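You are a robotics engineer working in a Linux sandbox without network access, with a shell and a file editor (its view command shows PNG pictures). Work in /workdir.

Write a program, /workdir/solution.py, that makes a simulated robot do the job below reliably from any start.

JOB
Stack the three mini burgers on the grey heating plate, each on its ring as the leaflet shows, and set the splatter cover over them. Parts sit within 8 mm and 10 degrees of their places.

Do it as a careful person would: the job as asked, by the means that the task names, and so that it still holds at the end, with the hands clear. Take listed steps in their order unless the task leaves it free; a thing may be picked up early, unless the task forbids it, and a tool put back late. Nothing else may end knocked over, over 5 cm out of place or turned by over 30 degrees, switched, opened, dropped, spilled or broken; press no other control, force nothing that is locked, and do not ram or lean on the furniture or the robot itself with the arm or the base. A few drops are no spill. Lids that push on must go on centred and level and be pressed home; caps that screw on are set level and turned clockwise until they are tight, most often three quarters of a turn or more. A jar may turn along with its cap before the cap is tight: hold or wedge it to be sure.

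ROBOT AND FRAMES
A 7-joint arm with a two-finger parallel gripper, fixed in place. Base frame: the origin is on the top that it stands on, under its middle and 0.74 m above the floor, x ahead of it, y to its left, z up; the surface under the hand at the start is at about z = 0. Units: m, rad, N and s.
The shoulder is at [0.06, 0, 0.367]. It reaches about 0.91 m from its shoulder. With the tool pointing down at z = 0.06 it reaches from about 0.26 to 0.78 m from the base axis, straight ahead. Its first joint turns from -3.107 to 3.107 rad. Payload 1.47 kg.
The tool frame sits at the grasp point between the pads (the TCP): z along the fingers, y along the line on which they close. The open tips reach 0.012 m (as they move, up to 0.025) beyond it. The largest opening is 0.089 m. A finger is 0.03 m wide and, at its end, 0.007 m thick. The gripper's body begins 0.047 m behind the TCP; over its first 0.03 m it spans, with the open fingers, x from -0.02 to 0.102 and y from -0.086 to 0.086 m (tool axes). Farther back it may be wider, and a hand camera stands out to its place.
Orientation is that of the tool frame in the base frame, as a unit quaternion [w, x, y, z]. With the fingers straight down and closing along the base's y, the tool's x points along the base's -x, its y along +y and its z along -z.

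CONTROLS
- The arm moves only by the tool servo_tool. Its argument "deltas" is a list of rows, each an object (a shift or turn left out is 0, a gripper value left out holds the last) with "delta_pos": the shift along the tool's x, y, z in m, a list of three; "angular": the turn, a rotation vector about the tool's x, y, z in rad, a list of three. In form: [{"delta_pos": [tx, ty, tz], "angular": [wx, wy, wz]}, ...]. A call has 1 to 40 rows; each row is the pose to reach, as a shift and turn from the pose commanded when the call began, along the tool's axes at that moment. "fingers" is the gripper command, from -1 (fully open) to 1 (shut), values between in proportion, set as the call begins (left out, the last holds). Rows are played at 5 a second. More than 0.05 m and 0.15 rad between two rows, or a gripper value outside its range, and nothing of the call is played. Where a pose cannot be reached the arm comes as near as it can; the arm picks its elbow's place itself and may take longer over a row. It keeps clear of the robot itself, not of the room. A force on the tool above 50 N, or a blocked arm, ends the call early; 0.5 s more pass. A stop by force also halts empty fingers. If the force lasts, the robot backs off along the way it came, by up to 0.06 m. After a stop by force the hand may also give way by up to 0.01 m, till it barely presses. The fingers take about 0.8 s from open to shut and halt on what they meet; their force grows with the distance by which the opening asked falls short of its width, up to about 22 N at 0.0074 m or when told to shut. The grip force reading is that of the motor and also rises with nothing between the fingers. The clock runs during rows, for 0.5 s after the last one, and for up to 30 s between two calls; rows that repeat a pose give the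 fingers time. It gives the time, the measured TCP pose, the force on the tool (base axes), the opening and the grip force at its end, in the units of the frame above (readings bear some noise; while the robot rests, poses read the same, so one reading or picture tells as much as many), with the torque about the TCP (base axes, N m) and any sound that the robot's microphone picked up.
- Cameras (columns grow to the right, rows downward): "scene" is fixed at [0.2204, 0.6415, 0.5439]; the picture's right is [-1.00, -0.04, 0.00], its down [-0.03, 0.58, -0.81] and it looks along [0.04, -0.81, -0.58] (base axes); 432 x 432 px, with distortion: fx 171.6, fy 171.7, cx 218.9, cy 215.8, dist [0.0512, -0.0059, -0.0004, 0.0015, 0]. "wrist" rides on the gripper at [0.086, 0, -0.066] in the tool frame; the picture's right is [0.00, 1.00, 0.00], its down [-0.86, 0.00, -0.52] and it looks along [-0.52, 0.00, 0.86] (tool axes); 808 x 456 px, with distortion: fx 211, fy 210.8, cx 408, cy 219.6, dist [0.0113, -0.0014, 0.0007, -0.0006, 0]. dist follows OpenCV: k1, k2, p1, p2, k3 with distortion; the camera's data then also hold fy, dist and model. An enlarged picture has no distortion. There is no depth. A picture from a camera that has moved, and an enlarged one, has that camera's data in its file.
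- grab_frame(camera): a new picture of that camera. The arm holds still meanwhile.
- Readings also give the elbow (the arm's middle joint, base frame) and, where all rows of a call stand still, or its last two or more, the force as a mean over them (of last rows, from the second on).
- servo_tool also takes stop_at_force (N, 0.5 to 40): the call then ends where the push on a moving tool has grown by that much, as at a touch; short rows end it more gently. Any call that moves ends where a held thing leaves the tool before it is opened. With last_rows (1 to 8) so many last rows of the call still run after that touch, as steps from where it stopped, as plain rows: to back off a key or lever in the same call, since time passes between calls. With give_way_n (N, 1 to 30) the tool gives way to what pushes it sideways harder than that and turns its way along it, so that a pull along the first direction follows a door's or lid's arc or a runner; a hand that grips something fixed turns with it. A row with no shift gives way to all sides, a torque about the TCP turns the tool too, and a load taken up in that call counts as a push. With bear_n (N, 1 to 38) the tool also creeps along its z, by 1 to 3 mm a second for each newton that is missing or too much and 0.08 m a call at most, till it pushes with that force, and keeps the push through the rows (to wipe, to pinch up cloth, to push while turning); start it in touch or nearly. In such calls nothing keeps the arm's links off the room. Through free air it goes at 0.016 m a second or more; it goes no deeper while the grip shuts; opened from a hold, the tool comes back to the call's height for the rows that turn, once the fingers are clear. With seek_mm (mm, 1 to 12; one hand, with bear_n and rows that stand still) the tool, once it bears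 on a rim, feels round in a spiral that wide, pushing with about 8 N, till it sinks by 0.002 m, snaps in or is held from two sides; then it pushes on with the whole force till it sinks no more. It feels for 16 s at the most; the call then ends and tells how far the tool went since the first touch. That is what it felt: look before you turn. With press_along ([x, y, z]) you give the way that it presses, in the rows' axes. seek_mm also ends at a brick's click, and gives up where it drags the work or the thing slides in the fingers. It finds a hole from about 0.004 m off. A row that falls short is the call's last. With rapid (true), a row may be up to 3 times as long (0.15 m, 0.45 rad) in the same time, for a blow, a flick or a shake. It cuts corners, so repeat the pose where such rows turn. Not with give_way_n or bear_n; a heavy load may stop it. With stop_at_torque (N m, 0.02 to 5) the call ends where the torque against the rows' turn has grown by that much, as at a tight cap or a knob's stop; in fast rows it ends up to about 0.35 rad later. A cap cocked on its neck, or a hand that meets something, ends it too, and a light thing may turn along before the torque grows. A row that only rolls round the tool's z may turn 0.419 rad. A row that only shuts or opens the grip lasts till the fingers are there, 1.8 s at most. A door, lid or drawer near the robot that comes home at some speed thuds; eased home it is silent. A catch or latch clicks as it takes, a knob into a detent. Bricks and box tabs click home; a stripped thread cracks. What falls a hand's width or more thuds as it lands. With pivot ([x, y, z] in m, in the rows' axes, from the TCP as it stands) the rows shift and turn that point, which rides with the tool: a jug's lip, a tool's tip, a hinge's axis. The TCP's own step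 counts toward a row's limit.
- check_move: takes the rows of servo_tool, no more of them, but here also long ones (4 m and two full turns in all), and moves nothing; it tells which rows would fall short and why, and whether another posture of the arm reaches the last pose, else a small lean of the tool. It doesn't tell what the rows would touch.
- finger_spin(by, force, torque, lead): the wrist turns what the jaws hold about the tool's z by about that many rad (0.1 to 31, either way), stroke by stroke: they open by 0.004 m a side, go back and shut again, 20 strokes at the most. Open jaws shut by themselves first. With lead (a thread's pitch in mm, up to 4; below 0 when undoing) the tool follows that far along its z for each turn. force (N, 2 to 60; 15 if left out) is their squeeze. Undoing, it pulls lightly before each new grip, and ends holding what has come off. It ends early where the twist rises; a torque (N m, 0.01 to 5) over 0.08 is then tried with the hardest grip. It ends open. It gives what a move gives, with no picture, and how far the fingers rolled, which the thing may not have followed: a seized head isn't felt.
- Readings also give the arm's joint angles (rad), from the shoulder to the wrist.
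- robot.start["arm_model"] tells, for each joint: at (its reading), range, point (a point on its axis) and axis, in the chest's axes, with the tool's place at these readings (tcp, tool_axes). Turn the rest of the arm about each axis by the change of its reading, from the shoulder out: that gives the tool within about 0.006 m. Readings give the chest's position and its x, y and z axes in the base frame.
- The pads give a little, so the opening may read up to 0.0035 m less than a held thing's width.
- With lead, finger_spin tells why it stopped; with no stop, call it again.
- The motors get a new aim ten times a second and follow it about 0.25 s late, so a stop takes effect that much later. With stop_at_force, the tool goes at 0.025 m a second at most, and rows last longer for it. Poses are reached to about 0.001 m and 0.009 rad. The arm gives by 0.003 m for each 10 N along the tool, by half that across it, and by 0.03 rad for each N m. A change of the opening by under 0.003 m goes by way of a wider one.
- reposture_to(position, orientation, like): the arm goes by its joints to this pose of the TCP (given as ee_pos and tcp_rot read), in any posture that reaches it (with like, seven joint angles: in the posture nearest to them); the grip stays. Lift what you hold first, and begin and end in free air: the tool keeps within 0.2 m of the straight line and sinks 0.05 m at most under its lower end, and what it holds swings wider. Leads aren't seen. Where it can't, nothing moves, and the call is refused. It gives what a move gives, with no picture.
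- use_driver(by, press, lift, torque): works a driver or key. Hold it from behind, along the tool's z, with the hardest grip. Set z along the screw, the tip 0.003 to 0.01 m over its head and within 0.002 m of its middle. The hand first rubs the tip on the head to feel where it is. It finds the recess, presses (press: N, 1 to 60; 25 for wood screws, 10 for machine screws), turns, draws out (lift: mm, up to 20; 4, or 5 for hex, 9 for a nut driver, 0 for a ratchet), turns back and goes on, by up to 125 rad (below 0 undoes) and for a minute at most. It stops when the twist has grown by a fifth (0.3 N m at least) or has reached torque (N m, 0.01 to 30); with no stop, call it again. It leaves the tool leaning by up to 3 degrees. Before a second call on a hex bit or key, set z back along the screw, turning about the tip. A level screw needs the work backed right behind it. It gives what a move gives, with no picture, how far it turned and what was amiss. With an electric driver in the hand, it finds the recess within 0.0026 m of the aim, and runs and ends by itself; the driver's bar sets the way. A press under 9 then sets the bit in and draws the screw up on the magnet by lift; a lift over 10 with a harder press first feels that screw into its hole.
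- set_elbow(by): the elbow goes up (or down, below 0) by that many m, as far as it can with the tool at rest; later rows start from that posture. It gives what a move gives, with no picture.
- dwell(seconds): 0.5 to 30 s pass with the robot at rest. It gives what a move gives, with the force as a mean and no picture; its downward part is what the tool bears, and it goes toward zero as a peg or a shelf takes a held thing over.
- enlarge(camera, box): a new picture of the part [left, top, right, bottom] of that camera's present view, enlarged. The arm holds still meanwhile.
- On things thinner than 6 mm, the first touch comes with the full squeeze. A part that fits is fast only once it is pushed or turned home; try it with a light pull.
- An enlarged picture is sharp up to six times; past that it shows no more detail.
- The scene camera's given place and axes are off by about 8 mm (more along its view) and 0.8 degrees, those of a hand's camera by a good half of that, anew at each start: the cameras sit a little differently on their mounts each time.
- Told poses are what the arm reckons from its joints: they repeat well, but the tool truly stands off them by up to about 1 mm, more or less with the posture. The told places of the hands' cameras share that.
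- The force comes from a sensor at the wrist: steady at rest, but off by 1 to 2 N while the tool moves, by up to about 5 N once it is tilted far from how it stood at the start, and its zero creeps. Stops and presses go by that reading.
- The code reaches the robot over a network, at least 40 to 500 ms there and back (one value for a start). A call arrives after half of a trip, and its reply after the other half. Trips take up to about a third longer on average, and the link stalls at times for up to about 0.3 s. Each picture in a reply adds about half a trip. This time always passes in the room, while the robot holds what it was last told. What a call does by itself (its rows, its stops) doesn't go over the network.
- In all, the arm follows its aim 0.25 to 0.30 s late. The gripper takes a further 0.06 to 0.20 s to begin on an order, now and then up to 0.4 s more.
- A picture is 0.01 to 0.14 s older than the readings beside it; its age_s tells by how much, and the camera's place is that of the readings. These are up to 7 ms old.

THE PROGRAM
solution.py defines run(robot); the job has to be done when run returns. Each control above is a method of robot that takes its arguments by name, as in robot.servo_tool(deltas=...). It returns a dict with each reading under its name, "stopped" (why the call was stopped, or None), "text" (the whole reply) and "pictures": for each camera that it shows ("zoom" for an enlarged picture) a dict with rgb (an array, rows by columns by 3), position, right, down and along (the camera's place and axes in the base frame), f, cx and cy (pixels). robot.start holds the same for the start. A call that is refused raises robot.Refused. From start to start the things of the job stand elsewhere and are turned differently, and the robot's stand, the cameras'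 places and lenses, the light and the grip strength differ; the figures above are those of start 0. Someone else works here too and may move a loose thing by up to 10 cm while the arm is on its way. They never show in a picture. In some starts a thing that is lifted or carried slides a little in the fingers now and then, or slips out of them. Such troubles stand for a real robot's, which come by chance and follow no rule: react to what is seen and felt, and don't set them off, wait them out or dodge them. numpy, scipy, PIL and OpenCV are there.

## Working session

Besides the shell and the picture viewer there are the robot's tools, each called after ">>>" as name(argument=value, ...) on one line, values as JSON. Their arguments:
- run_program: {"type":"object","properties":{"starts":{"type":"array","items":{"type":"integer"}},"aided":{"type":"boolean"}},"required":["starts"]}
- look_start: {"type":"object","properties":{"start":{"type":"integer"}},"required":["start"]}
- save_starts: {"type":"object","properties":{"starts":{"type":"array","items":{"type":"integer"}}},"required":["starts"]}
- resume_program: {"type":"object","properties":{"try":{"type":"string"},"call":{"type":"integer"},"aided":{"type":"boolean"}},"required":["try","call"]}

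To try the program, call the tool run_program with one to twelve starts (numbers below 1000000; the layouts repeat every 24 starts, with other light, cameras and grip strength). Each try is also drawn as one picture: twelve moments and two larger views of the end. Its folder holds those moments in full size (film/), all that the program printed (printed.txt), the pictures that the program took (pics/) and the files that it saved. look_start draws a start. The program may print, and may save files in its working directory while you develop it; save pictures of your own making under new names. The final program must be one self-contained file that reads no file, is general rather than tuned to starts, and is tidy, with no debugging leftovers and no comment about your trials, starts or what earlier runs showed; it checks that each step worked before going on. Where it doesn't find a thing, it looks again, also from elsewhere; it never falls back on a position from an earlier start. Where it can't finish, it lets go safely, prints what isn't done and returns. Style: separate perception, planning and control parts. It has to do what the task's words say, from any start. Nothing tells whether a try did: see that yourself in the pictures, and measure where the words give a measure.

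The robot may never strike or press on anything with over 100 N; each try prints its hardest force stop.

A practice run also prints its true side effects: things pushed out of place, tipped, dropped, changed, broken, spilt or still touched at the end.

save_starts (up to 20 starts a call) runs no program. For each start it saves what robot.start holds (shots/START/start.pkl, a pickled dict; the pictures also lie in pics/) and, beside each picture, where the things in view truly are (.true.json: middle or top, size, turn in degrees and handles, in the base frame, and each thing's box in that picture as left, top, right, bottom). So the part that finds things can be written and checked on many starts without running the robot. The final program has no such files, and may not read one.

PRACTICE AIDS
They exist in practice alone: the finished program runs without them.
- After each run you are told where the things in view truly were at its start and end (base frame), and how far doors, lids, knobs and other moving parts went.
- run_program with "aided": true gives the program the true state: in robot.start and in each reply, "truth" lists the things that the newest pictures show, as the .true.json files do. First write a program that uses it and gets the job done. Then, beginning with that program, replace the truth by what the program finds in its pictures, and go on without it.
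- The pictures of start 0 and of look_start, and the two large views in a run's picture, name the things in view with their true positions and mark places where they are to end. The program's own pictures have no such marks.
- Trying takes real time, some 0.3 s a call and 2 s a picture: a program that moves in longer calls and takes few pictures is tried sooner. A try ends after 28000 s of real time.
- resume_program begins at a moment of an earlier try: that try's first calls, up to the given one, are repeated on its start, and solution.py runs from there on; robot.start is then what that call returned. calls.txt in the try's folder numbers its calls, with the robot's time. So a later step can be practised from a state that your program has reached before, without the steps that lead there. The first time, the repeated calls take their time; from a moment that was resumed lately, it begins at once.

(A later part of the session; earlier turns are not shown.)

```bash
cd /workdir && ls && wc -l src/*.py && cat src/g_plan.py
```

```text
dev
pics
runs
shots
solution.py
src
start0
  124 src/a_head.py
  157 src/b_job.py
  135 src/c_view.py
  211 src/d_fit.py
  123 src/e_search.py
  260 src/f_scene.py
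  338 src/g_plan.py
  102 src/h_control.py
  445 src/i_steps.py
 1895 total


# =============================================================================
# Planning
# =============================================================================

SHOULDER = np.array([0.06, 0.0])
# The turns (in degrees) and leans of the hand that are tried for a grip: coarsely, then finely.
GRIP_GRIDS = ((15, np.arange(-4, 6) * 0.15), (6, np.arange(-9, 13) * 0.075))
TIP_GAP = 0.0025        # between the fingertips and the underside of the part they hold
LEAST_ROOM = 0.001      # between the hand and anything else, beyond that thing's berth
SPARE_OPENING = 0.016
LOOK_HEIGHT = 0.10
ABOVE = 0.04
HOVER = 0.05
COVER_HOVER = 0.09


def hand_down(position, yaw, lean=0.0):
    """The pose of a hand that points down with its camera toward yaw; lean raises the camera."""
    return level_pose(*position, yaw) @ make_pose(turn=(0, -lean, 0)) @ np.diag([1, -1, -1, 1.0])


def hand_out(bearing, radius, z, lean=0.0):
    """A hand at this bearing and distance from the shoulder, with its camera outside."""
    x, y = SHOULDER + radius * np.array([np.cos(bearing), np.sin(bearing)])
    return hand_down((x, y, z), bearing, lean)


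def bearing_of(pose):
    return float(np.arctan2(pose[1, 3] - SHOULDER[1], pose[0, 3] - SHOULDER[0]))


def twist_of(tool):
    """How far the wrist is turned from having the camera outside."""
    return wrap(yaw_of(tool) - bearing_of(tool))


def raised(pose, height):
    return shifted(pose, (0, 0, height))


def backed(tool, way):
    """A tool pose drawn back along the fingers."""
    return tool @ make_pose((0, 0, -way))


@lru_cache(maxsize=None)
def hand_points(opening):
    """Points on the fingers and on the gripper's body, in the tool frame."""
    z, inner, outer = np.array(finger_sections(opening))[::-1].T
    xs = np.linspace(-FINGER_WIDTH / 2, FINGER_WIDTH / 2, 5)
    fingers = [lattice(xs, np.outer((-1, 1), (np.interp(level, z, inner),
                                              np.interp(level, z, outer))).ravel(), [level])
               for level in [*(z[-1] - np.array([0, 0.005, 0.012, 0.024, 0.036, 0.048])), PALM, z[0]]]
    body = [rectangle(most - least, width, level, 0.016) + ((least + most) / 2, 0, 0)
            for level, least, most, width in HAND_SLICES]
    palm = lattice((-0.005, 0.018), np.linspace(-0.04, 0.04, 5), [HAND_SLICES[0][0]])
    return np.vstack(fingers + body + [palm])


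def body_points(kind):
    """Points on a carried thing, in its own frame."""
    _, _, _, length, width, height, _ = kind.boxes[0]
    return np.vstack([circle(width / 2, z, 16) if kind.round else rectangle(length, width, z, 0.015)
                      for z in (0, height)])


def turns(axis, angles):
    """The rotations about the y (1) or z (2) axis by these angles."""
    return Rotation.from_rotvec(np.outer(angles, np.eye(3)[axis])).as_matrix()


def unit(vectors):
    return vectors / np.linalg.norm(vectors, axis=-1, keepdims=True)


def roll_and_bend(rotations):
    """The angles of rotations that are a turn about z and then one about y."""
    return (np.arctan2(-rotations[:, 0, 1], rotations[:, 1, 1]),
            np.arctan2(-rotations[:, 2, 0], rotations[:, 2, 2]))


class Kinematics:
    """The arm's chain of joints. Standing straight, they turn about z and y by turns."""

    def __init__(self, start):
        model, chest = start["arm_model"], np.array(start["chest position"])
        self.home, self.limits = np.array(model["at"]), np.array(model["range"])
        self.points, self.axes = np.array(model["point"]) + chest, unit(np.array(model["axis"]))
        self.tool = make_pose(np.array(model["tcp"]) + chest, turn_of(np.array(model["tool_axes"]).T))
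        self.straight, points = self.chain(np.zeros(7))
        self.shoulder = points[1]
        self.upper_arm, self.forearm, self.hand = np.diff(
            [points[1], points[3], points[5], self.straight[:3, 3]], axis=0)

    def chain(self, joints):
        """The tool's pose, and a point on each joint's axis."""
        pose, points = np.eye(4), []
        for point, axis, angle in zip(self.points, self.axes, joints - self.home):
            points.append(pose[:3, :3] @ point + pose[:3, 3])
            turn = make_pose(turn=axis * angle)
            turn[:3, 3] = point - turn[:3, :3] @ point
            pose = pose @ turn
        return pose @ self.tool, np.array(points)

    def postures(self, tool):
        """The elbow-up joint angles that reach a pose, one row for each roll of the last joint."""
        q7 = wrap(np.arange(120) * np.pi / 60 - twist_of(tool))
        hand = tool[:3, :3] @ self.straight[:3, :3].T @ turns(2, -q7)
        span = tool[:3, 3] - hand @ self.hand - self.shoulder
        along, hinge = unit(span), hand[:, :, 1]
        (upper, fore), (upper_angle, fore_angle) = zip(*[
            (np.hypot(x, z), np.arctan2(x, z)) for x, _, z in (self.upper_arm, self.forearm)])
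        with np.errstate(invalid="ignore"):
            q4 = np.arccos(((span ** 2).sum(1) - upper ** 2 - fore ** 2) / (2 * upper * fore))
            q4 = np.where(np.isnan(q4), -9.0, q4 + upper_angle - fore_angle)
            x, _, z = (self.upper_arm + turns(1, q4) @ self.forearm).T
            span_angle = np.arctan2(x, z)
            # The elbow swings round the span till the forearm is square to the wrist's hinge.
            square = np.cross(along, hinge)
            cosine = -(along * hinge).sum(1) / np.tan(q4 - span_angle) / np.linalg.norm(square, axis=1)
            sine = np.sqrt(1 - cosine ** 2) * np.where(square[:, 2] < 0, 1, -1)
        down = cosine[:, None] * np.cross(unit(square), along) + sine[:, None] * unit(square)
        valid = np.isfinite(sine) & (q4 > 0) & (down[:, 2] < 0)
        frames = np.stack([down, np.cross(along, down), along], -1)[valid]
        hand, q4, q7 = hand[valid], q4[valid], q7[valid]
        if not valid.any():
            return np.empty((0, 7))
        arm = frames @ turns(1, -span_angle[valid])
        q3 = wrap(np.arctan2(arm[:, 2, 1], -arm[:, 2, 0]), np.pi)
        q1, q2 = roll_and_bend(arm @ turns(2, -q3))
        q5, q6 = roll_and_bend((arm @ turns(1, q4)).transpose(0, 2, 1) @ hand)
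        joints = np.c_[q1, q2, q3, q4, q5, q6, q7]
        return joints[np.all((joints > self.limits[:, 0] + 0.08) & (joints < self.limits[:, 1] - 0.08), 1)]

    def solve(self, tool, like=None):
        """The easiest joint angles that reach a pose, not far from those given, or None."""
        postures = self.postures(tool)
        cost = strain_of(postures) + (0 if like is None else 0.15 * np.abs(postures - like).sum(1))
        return postures[cost.argmin()] if len(postures) else None


def strain_of(joints):
    """Dislike of an elbow swung aside, a rolled wrist, and an arm that is all folded or stretched."""
    _, q2, q3, q4, q5, _, _ = np.abs(joints).T
    return (q3 * (0.2 + 2 * q2) + 0.1 * q5 + 5 * np.maximum(0, q4 - 2.97) + 2 * np.maximum(0, 0.9 - q4))


def is_like(joints, other):
    """Whether the arm gets from one posture to the other without a swing of its elbow or wrist."""
    return other is None or np.abs(joints - other)[1:6].max() < 0.8 and abs(joints[6] - other[6]) < 1.2


@dataclass
class Load:
    """A thing in the hand, and its pose in the tool frame."""
    thing: Thing
    pose: np.ndarray


class Planner:
    """Chooses grips, ways to set things down, viewpoints and routes that keep clear of the scene."""

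    def __init__(self, kinematics, scene):
        self.kinematics, self.scene = kinematics, scene
        self.shunned = []       # tool poses at which something has gone wrong

    def room(self, tool, opening, load=None, but=None):
        """The clearance of the hand, with its load, at a pose."""
        points = hand_points(round(opening, 3))
        if load is not None:
            points = np.vstack([points, transform(load.pose, body_points(load.thing.kind))])
        return self.scene.clearance(transform(tool, points), load.thing if load else but)

    def arm_room(self, joints):
        """The clearance of the forearm and the wrist."""
        points = self.kinematics.chain(joints)[1]
        balls = np.vstack([np.linspace(points[3], points[4], 5), np.linspace(points[5], points[6], 3)])
        return self.scene.clearance(balls, radii=0.06)

    def strain(self, *tools):
        """How awkward it is to pass through these poses in one posture; endless if it cannot be."""
        worst, last = 0.0, None
        for tool in tools:
            joints = self.kinematics.solve(tool, last)
            if joints is None or self.arm_room(joints) < 0 or not is_like(joints, last):
                return np.inf
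            failures = sum(shift < 0.02 and turn < 0.2
                           for shift, turn in (difference(tool, other) for other in self.shunned))
            worst, last = max(worst, strain_of(joints) + failures), joints
        return worst

    def cheapest(self, options, thing, place, lift, leave, later=lambda key: 0.0):
        """The best of some (cost, tool pose, key) options for holding a thing at a place.

        The fingers must be able to open and shut there. The hand, full or empty, must be able
        to come and go as leave tells. A pose may be lifted a little to clear what lies under the
        fingertips. later tells by an option's key what it will cost afterwards.
        Returns the cost and the pose.
        """
        shut, wide = thing.kind.width, thing.kind.width + SPARE_OPENING
        least = min(LEAST_ROOM, thing.kind.height / 8)
        best = (np.inf, None)
        for cost, lowest, key in sorted(options, key=lambda option: option[0]):
            if cost >= best[0]:
                break
            cost += later(key)
            height = 0.0
            while height <= lift and cost < best[0]:
                tool = shifted(lowest, place[:3, 2] * height)
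                lack = least - min(self.room(tool, opening, but=thing) for opening in (shut, wide))
                if lack < 0:
                    break
                height += max(lack + 0.0001, 0.0007)
            else:
                continue
            load = Load(thing, inverse(tool) @ place)
            room = min(self.room(leave(tool, way), wide, load if way > 0.02 else None, thing)
                       for way in (0.005, 0.015, 0.03, HOVER, 0.07, 0.09))
            cost += 100 * height + 100 * max(0, 0.006 - room)
            if room > least and cost < best[0]:
                cost += self.strain(leave(tool, HOVER), tool)
                if cost < best[0]:
                    best = (cost, tool)
        return best

    def grip(self, thing, goal=None, near=None):
        """The tool pose for gripping a thing so that it can be set down on a goal, or None."""
        kind = thing.kind
        gap, lift = TIP_GAP, min(0.004, kind.height - TIP_GAP - 0.004)
        if kind is COVER:
            gap += KNOB_FOOT
        elif kind is CHEDDAR:
            gap, lift = -TIP_GAP, TIP_GAP + 0.002

        @lru_cache(maxsize=None)
        def later(key):
            if goal is None:
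                return 0.0
            return self.set_down(Load(thing, inverse(grip_pose(kind, gap, *key))), goal)[0]

        for step, leans in GRIP_GRIDS:
            options = []
            for yaw, lean in itertools.product(np.radians(np.arange(0, 360, 90 if kind.square else step)),
                                               leans):
                tool = thing.pose @ grip_pose(kind, gap, yaw, lean)
                cost = abs(lean) * (1.2 if lean > 0 else 1.6) + posture_cost(tool, near)
                if kind is COVER:
                    cost += abs(np.cos(yaw))
                options.append((cost, tool, (yaw if kind is COVER else 0.0, lean)))
            tool = self.cheapest(options, thing, thing.pose, lift, backed, later)[1]
            if tool is not None:
                return tool
        return None

    def set_down(self, load, goal, near=None):
        """The best tool pose for setting a load on a goal, turned as its shape allows, with its cost."""
        thing = load.thing
        step = 180 if thing.kind is COVER else 90 if thing.kind.square else 15
        tools = [goal @ level_pose(0, 0, 0, yaw) @ inverse(load.pose)
                 for yaw in np.radians(np.arange(0, 360, step))]
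        options = [(posture_cost(tool, near), tool, None) for tool in tools]
        return self.cheapest(options, thing, goal, 0.006, raised)

    def viewpoint(self, tool, opening):
        """A pose above a grip, and aside if it can be, from which the thing shows at another angle."""
        aside = [tool[:3, 1] * 0.06, tool[:3, 1] * -0.06, tool[:3, 0] * -0.05, np.zeros(3)]
        poses = [shifted(backed(tool, height), shift * (1, 1, 0))
                 for height in (LOOK_HEIGHT, LOOK_HEIGHT + 0.05, HOVER) for shift in aside]
        for pose in poses:
            if self.room(pose, opening) > 0.02 and self.strain(pose) < 0.5:
                return pose
        return backed(tool, HOVER)

    def parking_places(self, part):
        """The nearest places on bare table where a part is out of the way and easy to grip again."""
        cells = CELLS[::4, ::4][cv2.erode(self.scene.table.astype(np.uint8), np.ones((31, 31)),
                                          borderValue=0)[::4, ::4] > 0]
        radius = np.linalg.norm(cells[:, :2] - SHOULDER, axis=1)
        cells = cells[(radius > 0.25) & (radius < 0.62) & (cells[:, 0] > 0)]
        room = np.min([thing.distance(cells + (0, 0, 0.002)) - (0.05 if thing.kind.height > 0.05 else 0)
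                       for thing in self.scene.things(but=part)], axis=0)
        cost = np.linalg.norm(cells - part.pose[:3, 3], axis=1) + 20 * np.maximum(0, 0.06 - room)
        return [level_pose(*cells[index]) for index in cost.argsort()[:40:8] if room[index] > 0.035]

    def line_is_clear(self, start, goal, opening, load):
        """Whether a straight way is no tighter than its ends, or wide enough anyway."""
        count = int(np.linalg.norm(goal[:3, 3] - start[:3, 3]) / 0.015) + 3
        rooms = [self.room(between(start, goal, part), opening, load) for part in np.linspace(0, 1, count)]
        return min(rooms) > min(0.015, rooms[0], rooms[-1]) - 0.002

    def least_room(self, start, goal, opening, load):
        """The clearance that a sweep has to keep: a safe one, or nearly that at its ends."""
        return min(0.02, self.room(start, opening, load), self.room(goal, opening, load)) - 0.003

    def sweep_is_clear(self, start, goal, opening, load, least):
        for joints in np.linspace(start, goal, int(np.abs(goal - start).max() / 0.07) + 3):
            if self.room(self.kinematics.chain(joints)[0], opening, load) < least \
                    or self.arm_room(joints) < min(0.0, self.arm_room(start) - 0.002):
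                return False
        return True

    def routes(self, joints, goal, opening, load):
        """Clear routes to a pose as lists of joint angles, the lowest first."""
        start, end = self.kinematics.chain(joints)[0], self.kinematics.solve(goal)
        if end is None:
            return
        least = self.least_room(start, goal, opening, load)
        bearing = (bearing_of(start) + bearing_of(goal)) / 2
        turn = level_pose(0, 0, 0, -(twist_of(start) + twist_of(goal)) / 2)
        for z, upright in itertools.product((0.0, 0.13, 0.17, 0.22, 0.28, 0.34), (True, False)):
            first, last = ([] if z < pose[2, 3] + 0.01 else [raised(pose, z - pose[2, 3])] if upright
                           else [backed(pose, (pose[2, 3] - z) / pose[2, 2])] for pose in (start, goal))
            middles = [[]] + [[hand_out(bearing, radius, z) @ turn] for radius in (0.4, 0.3) if z]
            for middle in middles:
                vias = [self.kinematics.solve(pose, like) for poses, like in
                        ((first, joints), (middle, (joints + end) / 2), (last, end)) for pose in poses]
                route = [via for via in vias if via is not None] + [end]
                if all(self.sweep_is_clear(a, b, opening, load, least)
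                       for a, b in zip([joints] + route, route)):
                    yield route


def grip_pose(kind, gap, yaw, lean):
    """The tool's pose in a thing's frame for a grip with the lowest point of the tips at gap."""
    # A leaning finger meets the thing near the lower corner of its tip.
    along = min(FINGER_WIDTH / 2, 0.003 / max(1e-6, abs(np.sin(lean))))
    contact = (np.sign(lean) * (along - FINGER_WIDTH / 2), 0, tip_reach(kind.width))
    return hand_down((0, 0, gap + along * abs(np.sin(lean))), yaw, lean) @ make_pose(np.negative(contact))


def posture_cost(tool, near):
    """Dislike of a twisted or sideways tipped hand, and of leaving a pose already taken."""
    cost = 0.06 * twist_of(tool) ** 2 + 1.5 * abs(tool[2, 1])
    if near is not None:
        cost += 0.8 * np.linalg.norm(turn_of(inverse(near) @ tool))
    return cost
```

```bash
cd /workdir && cat src/h_control.py && cat src/a_head.py src/b_job.py
```

```text
# =============================================================================
# Control
# =============================================================================

TOUCH_FORCE = 3.5
HOLDING_FORCE = 0.45    # empty fingers read less, even the softest part more


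class Arm:
    """The robot's controls in terms of poses, with its latest readings."""

    def __init__(self, robot):
        self.robot, self.reading = robot, robot.start
        self.camera = Camera()

    @property
    def tool(self):
        w, x, y, z = self.reading["tcp_rot"]
        return make_pose(self.reading["ee_pos"], Rotation.from_quat([x, y, z, w]).as_rotvec())

    @property
    def joints(self):
        return np.array(self.reading["joint angles"])

    @property
    def opening(self):
        return self.reading["width"]

    def call(self, control, **arguments):
        try:
            reply = getattr(self.robot, control)(**arguments)
        except self.robot.Refused as refusal:
            raise Trouble(f"{control} was refused: {refusal}") from None
        if "ee_pos" in reply:
            self.reading = reply
        return reply

    def look(self):
        picture = self.call("grab_frame", camera="wrist")["pictures"]["wrist"]
        return View(self.camera, picture, self.tool, self.opening)

    def is_at(self, pose, tolerance=0.003):
        shift, turn = difference(self.tool, pose)
        return shift < tolerance and turn < 10 * tolerance

    def follow(self, goal, parts, **extras):
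        """Moves the tool along a straight line, in rows that end at these parts of the way."""
        change = inverse(self.tool) @ goal
        rows = [{"delta_pos": (change[:3, 3] * part).tolist(),
                 "angular": (turn_of(change) * part).tolist()} for part in parts]
        self.call("servo_tool", deltas=rows, **extras)

    def slide(self, goal):
        """Moves the tool straight through free air. Tells whether it got there."""
        shift, turn = difference(self.tool, goal)
        count = int(min(39, max(shift / 0.025, turn / 0.1))) + 1
        self.follow(goal, np.arange(1, count + 1) / count)
        return self.is_at(goal)

    def feel_to(self, goal):
        """Moves the tool straight, ever more slowly, till a touch. Tells how far it stayed short."""
        way = max(difference(self.tool, goal)[0], 0.001)
        left = np.r_[np.arange(0.0, 0.004, 0.001), 0.004, 0.006, np.arange(0.009, 0.12, 0.004)]
        self.follow(goal, 1 - left[left < way][::-1] / way, stop_at_force=TOUCH_FORCE)
        short = difference(self.tool, goal)[0]
        return short if self.reading["stopped"] or short > 0.002 else 0.0

    def swing(self, tool, joints):
        """Moves by the joints to a pose. Tells whether the arm took the order."""
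        x, y, z, w = Rotation.from_matrix(tool[:3, :3]).as_quat().tolist()
        try:
            self.call("reposture_to", position=tool[:3, 3].tolist(), orientation=[w, x, y, z],
                      like=joints.tolist())
        except Trouble:
            return False
        return True

    def set_fingers(self, opening):
        self.call("servo_tool", deltas=[{}], fingers=float(np.clip(1 - 2 * opening / WIDEST_OPENING, -1, 1)))

    def squeeze(self, opening):
        """Shuts the fingers on a thing and waits till they have come to rest."""
        self.set_fingers(opening)
        for _ in range(5):
            before = self.opening
            self.call("dwell", seconds=0.5)
            if abs(self.opening - before) < 0.0007 and self.opening < opening + 0.014:
                return

    def holds(self):
        """Whether the fingers press on something. A weak reading is taken again, as it is noisy."""
        for _ in range(5):
            if self.reading["grip_force"] > HOLDING_FORCE:
                return True
            self.call("dwell", seconds=0.5)
        return False

    def load_stirred(self):
        """Whether the last move ended early because a held thing seemed to leave the fingers."""
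        return "left the tool" in (self.reading["stopped"] or "")
"""Stacks three mini burgers on the heating plate and sets the splatter cover over them.

The file has five parts: the job's data, perception, planning, control and the
job's steps. Poses are 4 x 4 matrices in the base frame. A thing's own frame
has its origin in the middle of its underside and z up. Units: m, rad, N.
"""
import itertools
from collections import Counter
from dataclasses import dataclass
from functools import cached_property, lru_cache

import cv2
import numpy as np
from scipy.optimize import least_squares
from scipy.spatial.transform import Rotation


class Trouble(Exception):
    """A step did not work."""


class Lost(Trouble):
    """A thing has got away, but should lie near where it was last known."""


# =============================================================================
# Geometry
# =============================================================================

def make_pose(position=(0, 0, 0), turn=(0, 0, 0)):
    """The pose with this position and rotation vector."""
    pose = np.eye(4)
    pose[:3, :3] = cv2.Rodrigues(np.array(turn, float))[0]
    pose[:3, 3] = position
    return pose


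def level_pose(x, y, z, yaw=0.0):
    return make_pose((x, y, z), (0, 0, yaw))


def shifted(pose, shift):
    """The pose moved by a shift along the base's axes."""
    return make_pose(shift) @ pose


def inverse(pose):
    result = np.eye(4)
    result[:3, :3] = pose[:3, :3].T
    result[:3, 3] = -pose[:3, :3].T @ pose[:3, 3]
    return result


def transform(pose, points):
    return np.asarray(points, float) @ pose[:3, :3].T + pose[:3, 3]


def turn_of(rotation):
    return Rotation.from_matrix(rotation[:3, :3]).as_rotvec()


def yaw_of(pose):
    return float(np.arctan2(pose[1, 0], pose[0, 0]))


def tilt_of(pose):
    return float(np.arccos(np.clip(pose[2, 2], -1, 1)))


def wrap(angle, period=2 * np.pi):
    return (angle + period / 2) % period - period / 2


def ground_distance(first, second):
    """The horizontal distance between two poses."""
    return float(np.linalg.norm(first[:2, 3] - second[:2, 3]))


def difference(first, second):
    """The distance and the angle between two poses."""
    change = inverse(first) @ second
    return float(np.linalg.norm(change[:3, 3])), float(np.linalg.norm(turn_of(change)))


def between(first, second, part):
    """The pose that lies this part of the way from one pose to another."""
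    change = inverse(first) @ second
    return first @ make_pose(change[:3, 3] * part, turn_of(change) * part)


def circle(radius, z=0.0, count=48):
    angles = np.arange(count) * 2 * np.pi / count
    return np.c_[radius * np.cos(angles), radius * np.sin(angles), np.full(count, z)]


def lathe(*profile):
    """Points on the solid of revolution with this (radius, z) profile."""
    return np.vstack([circle(radius, z) for radius, z in profile])


def rectangle(length, width, z, step=0.01):
    """Points along the sides of a level rectangle."""
    xs = np.linspace(-length / 2, length / 2, int(length / step) + 2)
    ys = np.linspace(-width / 2, width / 2, int(width / step) + 2)
    return np.vstack([lattice(xs, ys[[0, -1]], [z]), lattice(xs[[0, -1]], ys[1:-1], [z])])


def rounded_rectangle(length, width, corner, z):
    arcs = circle(corner, z, 24)
    return arcs + np.sign(arcs + 1e-9) * (length / 2 - corner, width / 2 - corner, 0)


def plan_distance(points, length, width, corner=0.0):
    """Signed distances of (x, y) points from a rectangle with rounded corners."""
    over = np.abs(points) - (length / 2 - corner, width / 2 - corner)
    return np.linalg.norm(np.maximum(over, 0), axis=-1) + np.minimum(over.max(-1), 0) - corner


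def block(length, width, height):
    return np.vstack([rectangle(length, width, 0.0), rectangle(length, width, height)])


def lattice(xs, ys, zs):
    return np.stack(np.meshgrid(xs, ys, zs, indexing="ij"), -1).reshape(-1, 3)


# =============================================================================
# The job's things
# =============================================================================

@dataclass(frozen=True, eq=False)
class Kind:
    """A sort of thing, as the camera sees it and as the hand meets it."""
    name: str
    width: float
    height: float
    boxes: tuple              # its body: (x, y, z, length, width, height, corner radius) each
    colour: str = None        # what shows inside its outline
    outline: np.ndarray = None
    akin: tuple = ()          # other colours that it takes on, as in a highlight
    berth: float = 0.003      # how far the hand keeps from its sides
    squeeze: float = 0.004    # by how much the opening asked falls short of its width
    square: bool = False

    @cached_property
    def round(self):
        _, _, _, length, _, _, corner = self.boxes[0]
        return length <= 2 * corner

    @cached_property
    def extent(self):
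        """The radius of a circle about its origin that holds it, with its berth."""
        return self.berth + max(np.hypot(abs(x) + length / 2, abs(y) + width / 2)
                                for x, y, _, length, width, _, _ in self.boxes)


@dataclass(eq=False)
class Thing:
    kind: Kind
    pose: np.ndarray

    def distance(self, points):
        """Signed distances of points from the body, which its berth makes wider."""
        local = transform(inverse(self.pose), points)
        result = np.full(local.shape[:-1], np.inf)
        for x, y, z, length, width, height, corner in self.kind.boxes:
            aside = plan_distance(local[..., :2] - (x, y), length, width, corner) - self.kind.berth
            above = np.abs(local[..., 2] - z - height / 2) - height / 2
            outside = np.hypot(np.maximum(aside, 0), np.maximum(above, 0))
            result = np.minimum(result, outside + np.minimum(np.maximum(aside, above), 0))
        return result

    def heights(self, points):
        """The height of its top under each point, 0 where a point lies beside it."""
        local = transform(inverse(self.pose), points)[..., :2]
        return np.max([np.where(plan_distance(local - (x, y), length, width, corner) < 0,
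                                self.pose[2, 3] + z + height, 0.0)
                       for x, y, z, length, width, height, corner in self.kind.boxes], axis=0)


def round_part(name, colour, height, *profile, **more):
    radius = max(radius for radius, _ in profile)
    box = (0, 0, 0, 2 * radius, 2 * radius, height, radius)
    return Kind(name, 2 * radius, height, (box,), colour, lathe(*profile), **more)


# The squeezes would come to about 5 N on a hard thing, so they cannot dent a soft one.
# The outline of a bun base is that of its pale cut face.
BASE = round_part("bun base", "crumb", 0.016, (0.0277, 0.016))
TOP = round_part("bun top", "crust", 0.024, (0.027, 0), (0.028, 0.003), (0.0275, 0.008),
                 (0.025, 0.013), (0.021, 0.0175), (0.015, 0.0212), (0.007, 0.0235),
                 akin=("breading", "batter", "wood"))
PATTY = round_part("patty", "beef", 0.012, (0.027, 0), (0.028, 0.006), (0.027, 0.012))
CHICKEN = round_part("chicken fillet", "breading", 0.015,
                     (0.0265, 0), (0.0275, 0.0075), (0.0265, 0.015), akin=("crust",))
ONION = round_part("onion ring", "batter", 0.012, (0.022, 0), (0.0255, 0.002), (0.027, 0.006),
                   (0.0255, 0.010), (0.022, 0.012), squeeze=0.003)
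TOMATO = round_part("tomato slice", "tomato", 0.009, (0.0265, 0), (0.0265, 0.009),
                    akin=("red", "beef"))
CHEDDAR = Kind("cheddar square", 0.05, 0.004, ((0, 0, 0, 0.05, 0.05, 0.004, 0),), "cheese",
               block(0.05, 0.05, 0.004), akin=("batter", "crust", "wood", "crumb"),
               squeeze=0.0037, square=True)

# The leaflet's burgers from the bottom up, for the rings with one, two and three dots.
RECIPES = ((BASE, PATTY, CHEDDAR, TOMATO, TOP),
           (BASE, PATTY, CHEDDAR, PATTY, TOP),
           (BASE, CHICKEN, ONION, CHEDDAR, TOP))
PARTS = (BASE, TOP, PATTY, CHICKEN, ONION, TOMATO, CHEDDAR)

RING_PLACES = (-0.086, 0.0, 0.086)
RING_RADIUS = 0.030
PLATE_FLOOR = 0.006
DOT_PITCH, DOT_SIDE = 0.0111, 0.056
PLATE = Kind("heating plate", 0.124, 0.013,
             ((0, 0, 0, 0.3, 0.124, PLATE_FLOOR, 0),
              (0, 0.056, 0, 0.3, 0.012, 0.013, 0), (0, -0.056, 0, 0.3, 0.012, 0.013, 0),
              (0.1445, 0, 0, 0.011, 0.124, 0.013, 0), (-0.1445, 0, 0, 0.011, 0.124, 0.013, 0)),
             "grey", block(0.3, 0.124, 0.013), berth=0.002)

KNOB_FOOT = 0.080
TO_KNOB = make_pose((0, 0, KNOB_FOOT))
KNOB = round_part("knob", "red", 0.022, (0.012, 0), (0.012, 0.019), (0.0105, 0.0215),
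                  akin=("tomato", "beef"))
COVER = Kind("splatter cover", KNOB.width, KNOB_FOOT + KNOB.height,
             ((0, 0, 0, 0.272, 0.094, KNOB_FOOT, 0.014),
              (0, 0, KNOB_FOOT, KNOB.width, KNOB.width, KNOB.height, KNOB.width / 2)),
             "veiled table",
             np.vstack([rounded_rectangle(0.272, 0.094, 0.014, 0.0),
                        rounded_rectangle(0.272, 0.094, 0.014, 0.072),
                        rounded_rectangle(0.256, 0.078, 0.006, KNOB_FOOT)]),
             akin=("table", "grey", "white", "wood", "beef", "black"), berth=0.005, squeeze=0.012)

BUN_BOARD = Kind("bun board", 0.19, 0.01, ((0, 0, 0, 0.27, 0.19, 0.01, 0),), "wood",
                 block(0.27, 0.19, 0.01), berth=0.002)
RAIL_PLACE = 0.086
FILLING_BOARD = Kind("filling board", 0.26, 0.01,
                     ((0, 0, 0, 0.27, 0.26, 0.01, 0), (0, RAIL_PLACE, 0.01, 0.26, 0.026, 0.008, 0)),
                     "white", block(0.27, 0.26, 0.01), berth=0.002)

# The leaflet stands like a tent. Its frame lies in the middle of its front foot, y to the back.
LEAFLET = Kind("leaflet", 0.42, 0.265,
               tuple((0, 0.096 + 0.277 * z, z, 0.42, 0.193 - 0.555 * z, 0.034, 0)
                     for z in np.arange(8) * 0.034),
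               outline=np.vstack([lattice((-0.215, 0.215), (-0.004, 0.193), [0]),
                                  lattice((-0.215, 0.215), [0.147], [0.27])]), berth=0.008)
PAGE = Kind("leaflet's page", LEAFLET.width, LEAFLET.height, LEAFLET.boxes, "white",
            transform(make_pose((0, 0.0735, 0.1325), (1.0643, 0, 0)), rectangle(0.42, 0.303, 0)),
            akin=("crumb", "grey", "wood"))

# The robot's stand: its foot, its slab, the mast and the arm's own column, in the base frame.
STAND = Kind("stand", 0.35, 0.1,
             ((0, 0, 0, 0.22, 0.22, 0.07, 0.11), (-0.039, 0.043, 0.069, 0.354, 0.346, 0.033, 0),
              (-0.08, 0.15, 0.1, 0.07, 0.07, 0.9, 0.035), (0.06, 0, 0.1, 0.13, 0.13, 0.32, 0.065)),
             outline=np.vstack([lattice((-0.2, 0.138), (-0.13, 0.216), (0.069, 0.1)), circle(0.11)]))

# The hand: how far the fingertips reach beyond the TCP at each opening.
WIDEST_OPENING = 0.089
TIP_REACH = ((0.0, 0.0245), (0.0215, 0.025), (0.0355, 0.0242), (0.0488, 0.0228), (0.0581, 0.0212),
             (0.0707, 0.0181), (0.0799, 0.0154), (WIDEST_OPENING, 0.0122))
FINGER_WIDTH = 0.03
PALM = -0.047
# The gripper's body, the box on its back and the camera, as slices (z, least x, most x, width).
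HAND_SLICES = ((-0.043, -0.022, 0.036, 0.112), (-0.058, -0.025, 0.036, 0.112),
               (-0.075, -0.028, 0.037, 0.112), (-0.10, -0.032, 0.038, 0.108),
               (-0.15, -0.04, 0.04, 0.10),
               (-0.083, -0.062, -0.036, 0.036), (-0.105, -0.062, -0.036, 0.036),
               (-0.128, -0.062, -0.036, 0.036),
               (-0.061, 0.088, 0.108, 0.046), (-0.078, 0.066, 0.118, 0.046),
               (-0.097, 0.066, 0.12, 0.046))


def tip_reach(opening):
    return float(np.interp(opening, *zip(*TIP_REACH)))


def finger_sections(opening):
    """A finger from tip to root as (z, inner y, outer y) in the tool frame."""
    tip, inner = tip_reach(opening), opening / 2
    return ((tip, inner, inner + 0.007), (tip - 0.012, inner, inner + 0.014),
            (tip - 0.034, inner, inner + 0.019), (PALM, 0.015, inner + 0.04),
            (PALM - 0.02, 0.015, inner + 0.049))
```

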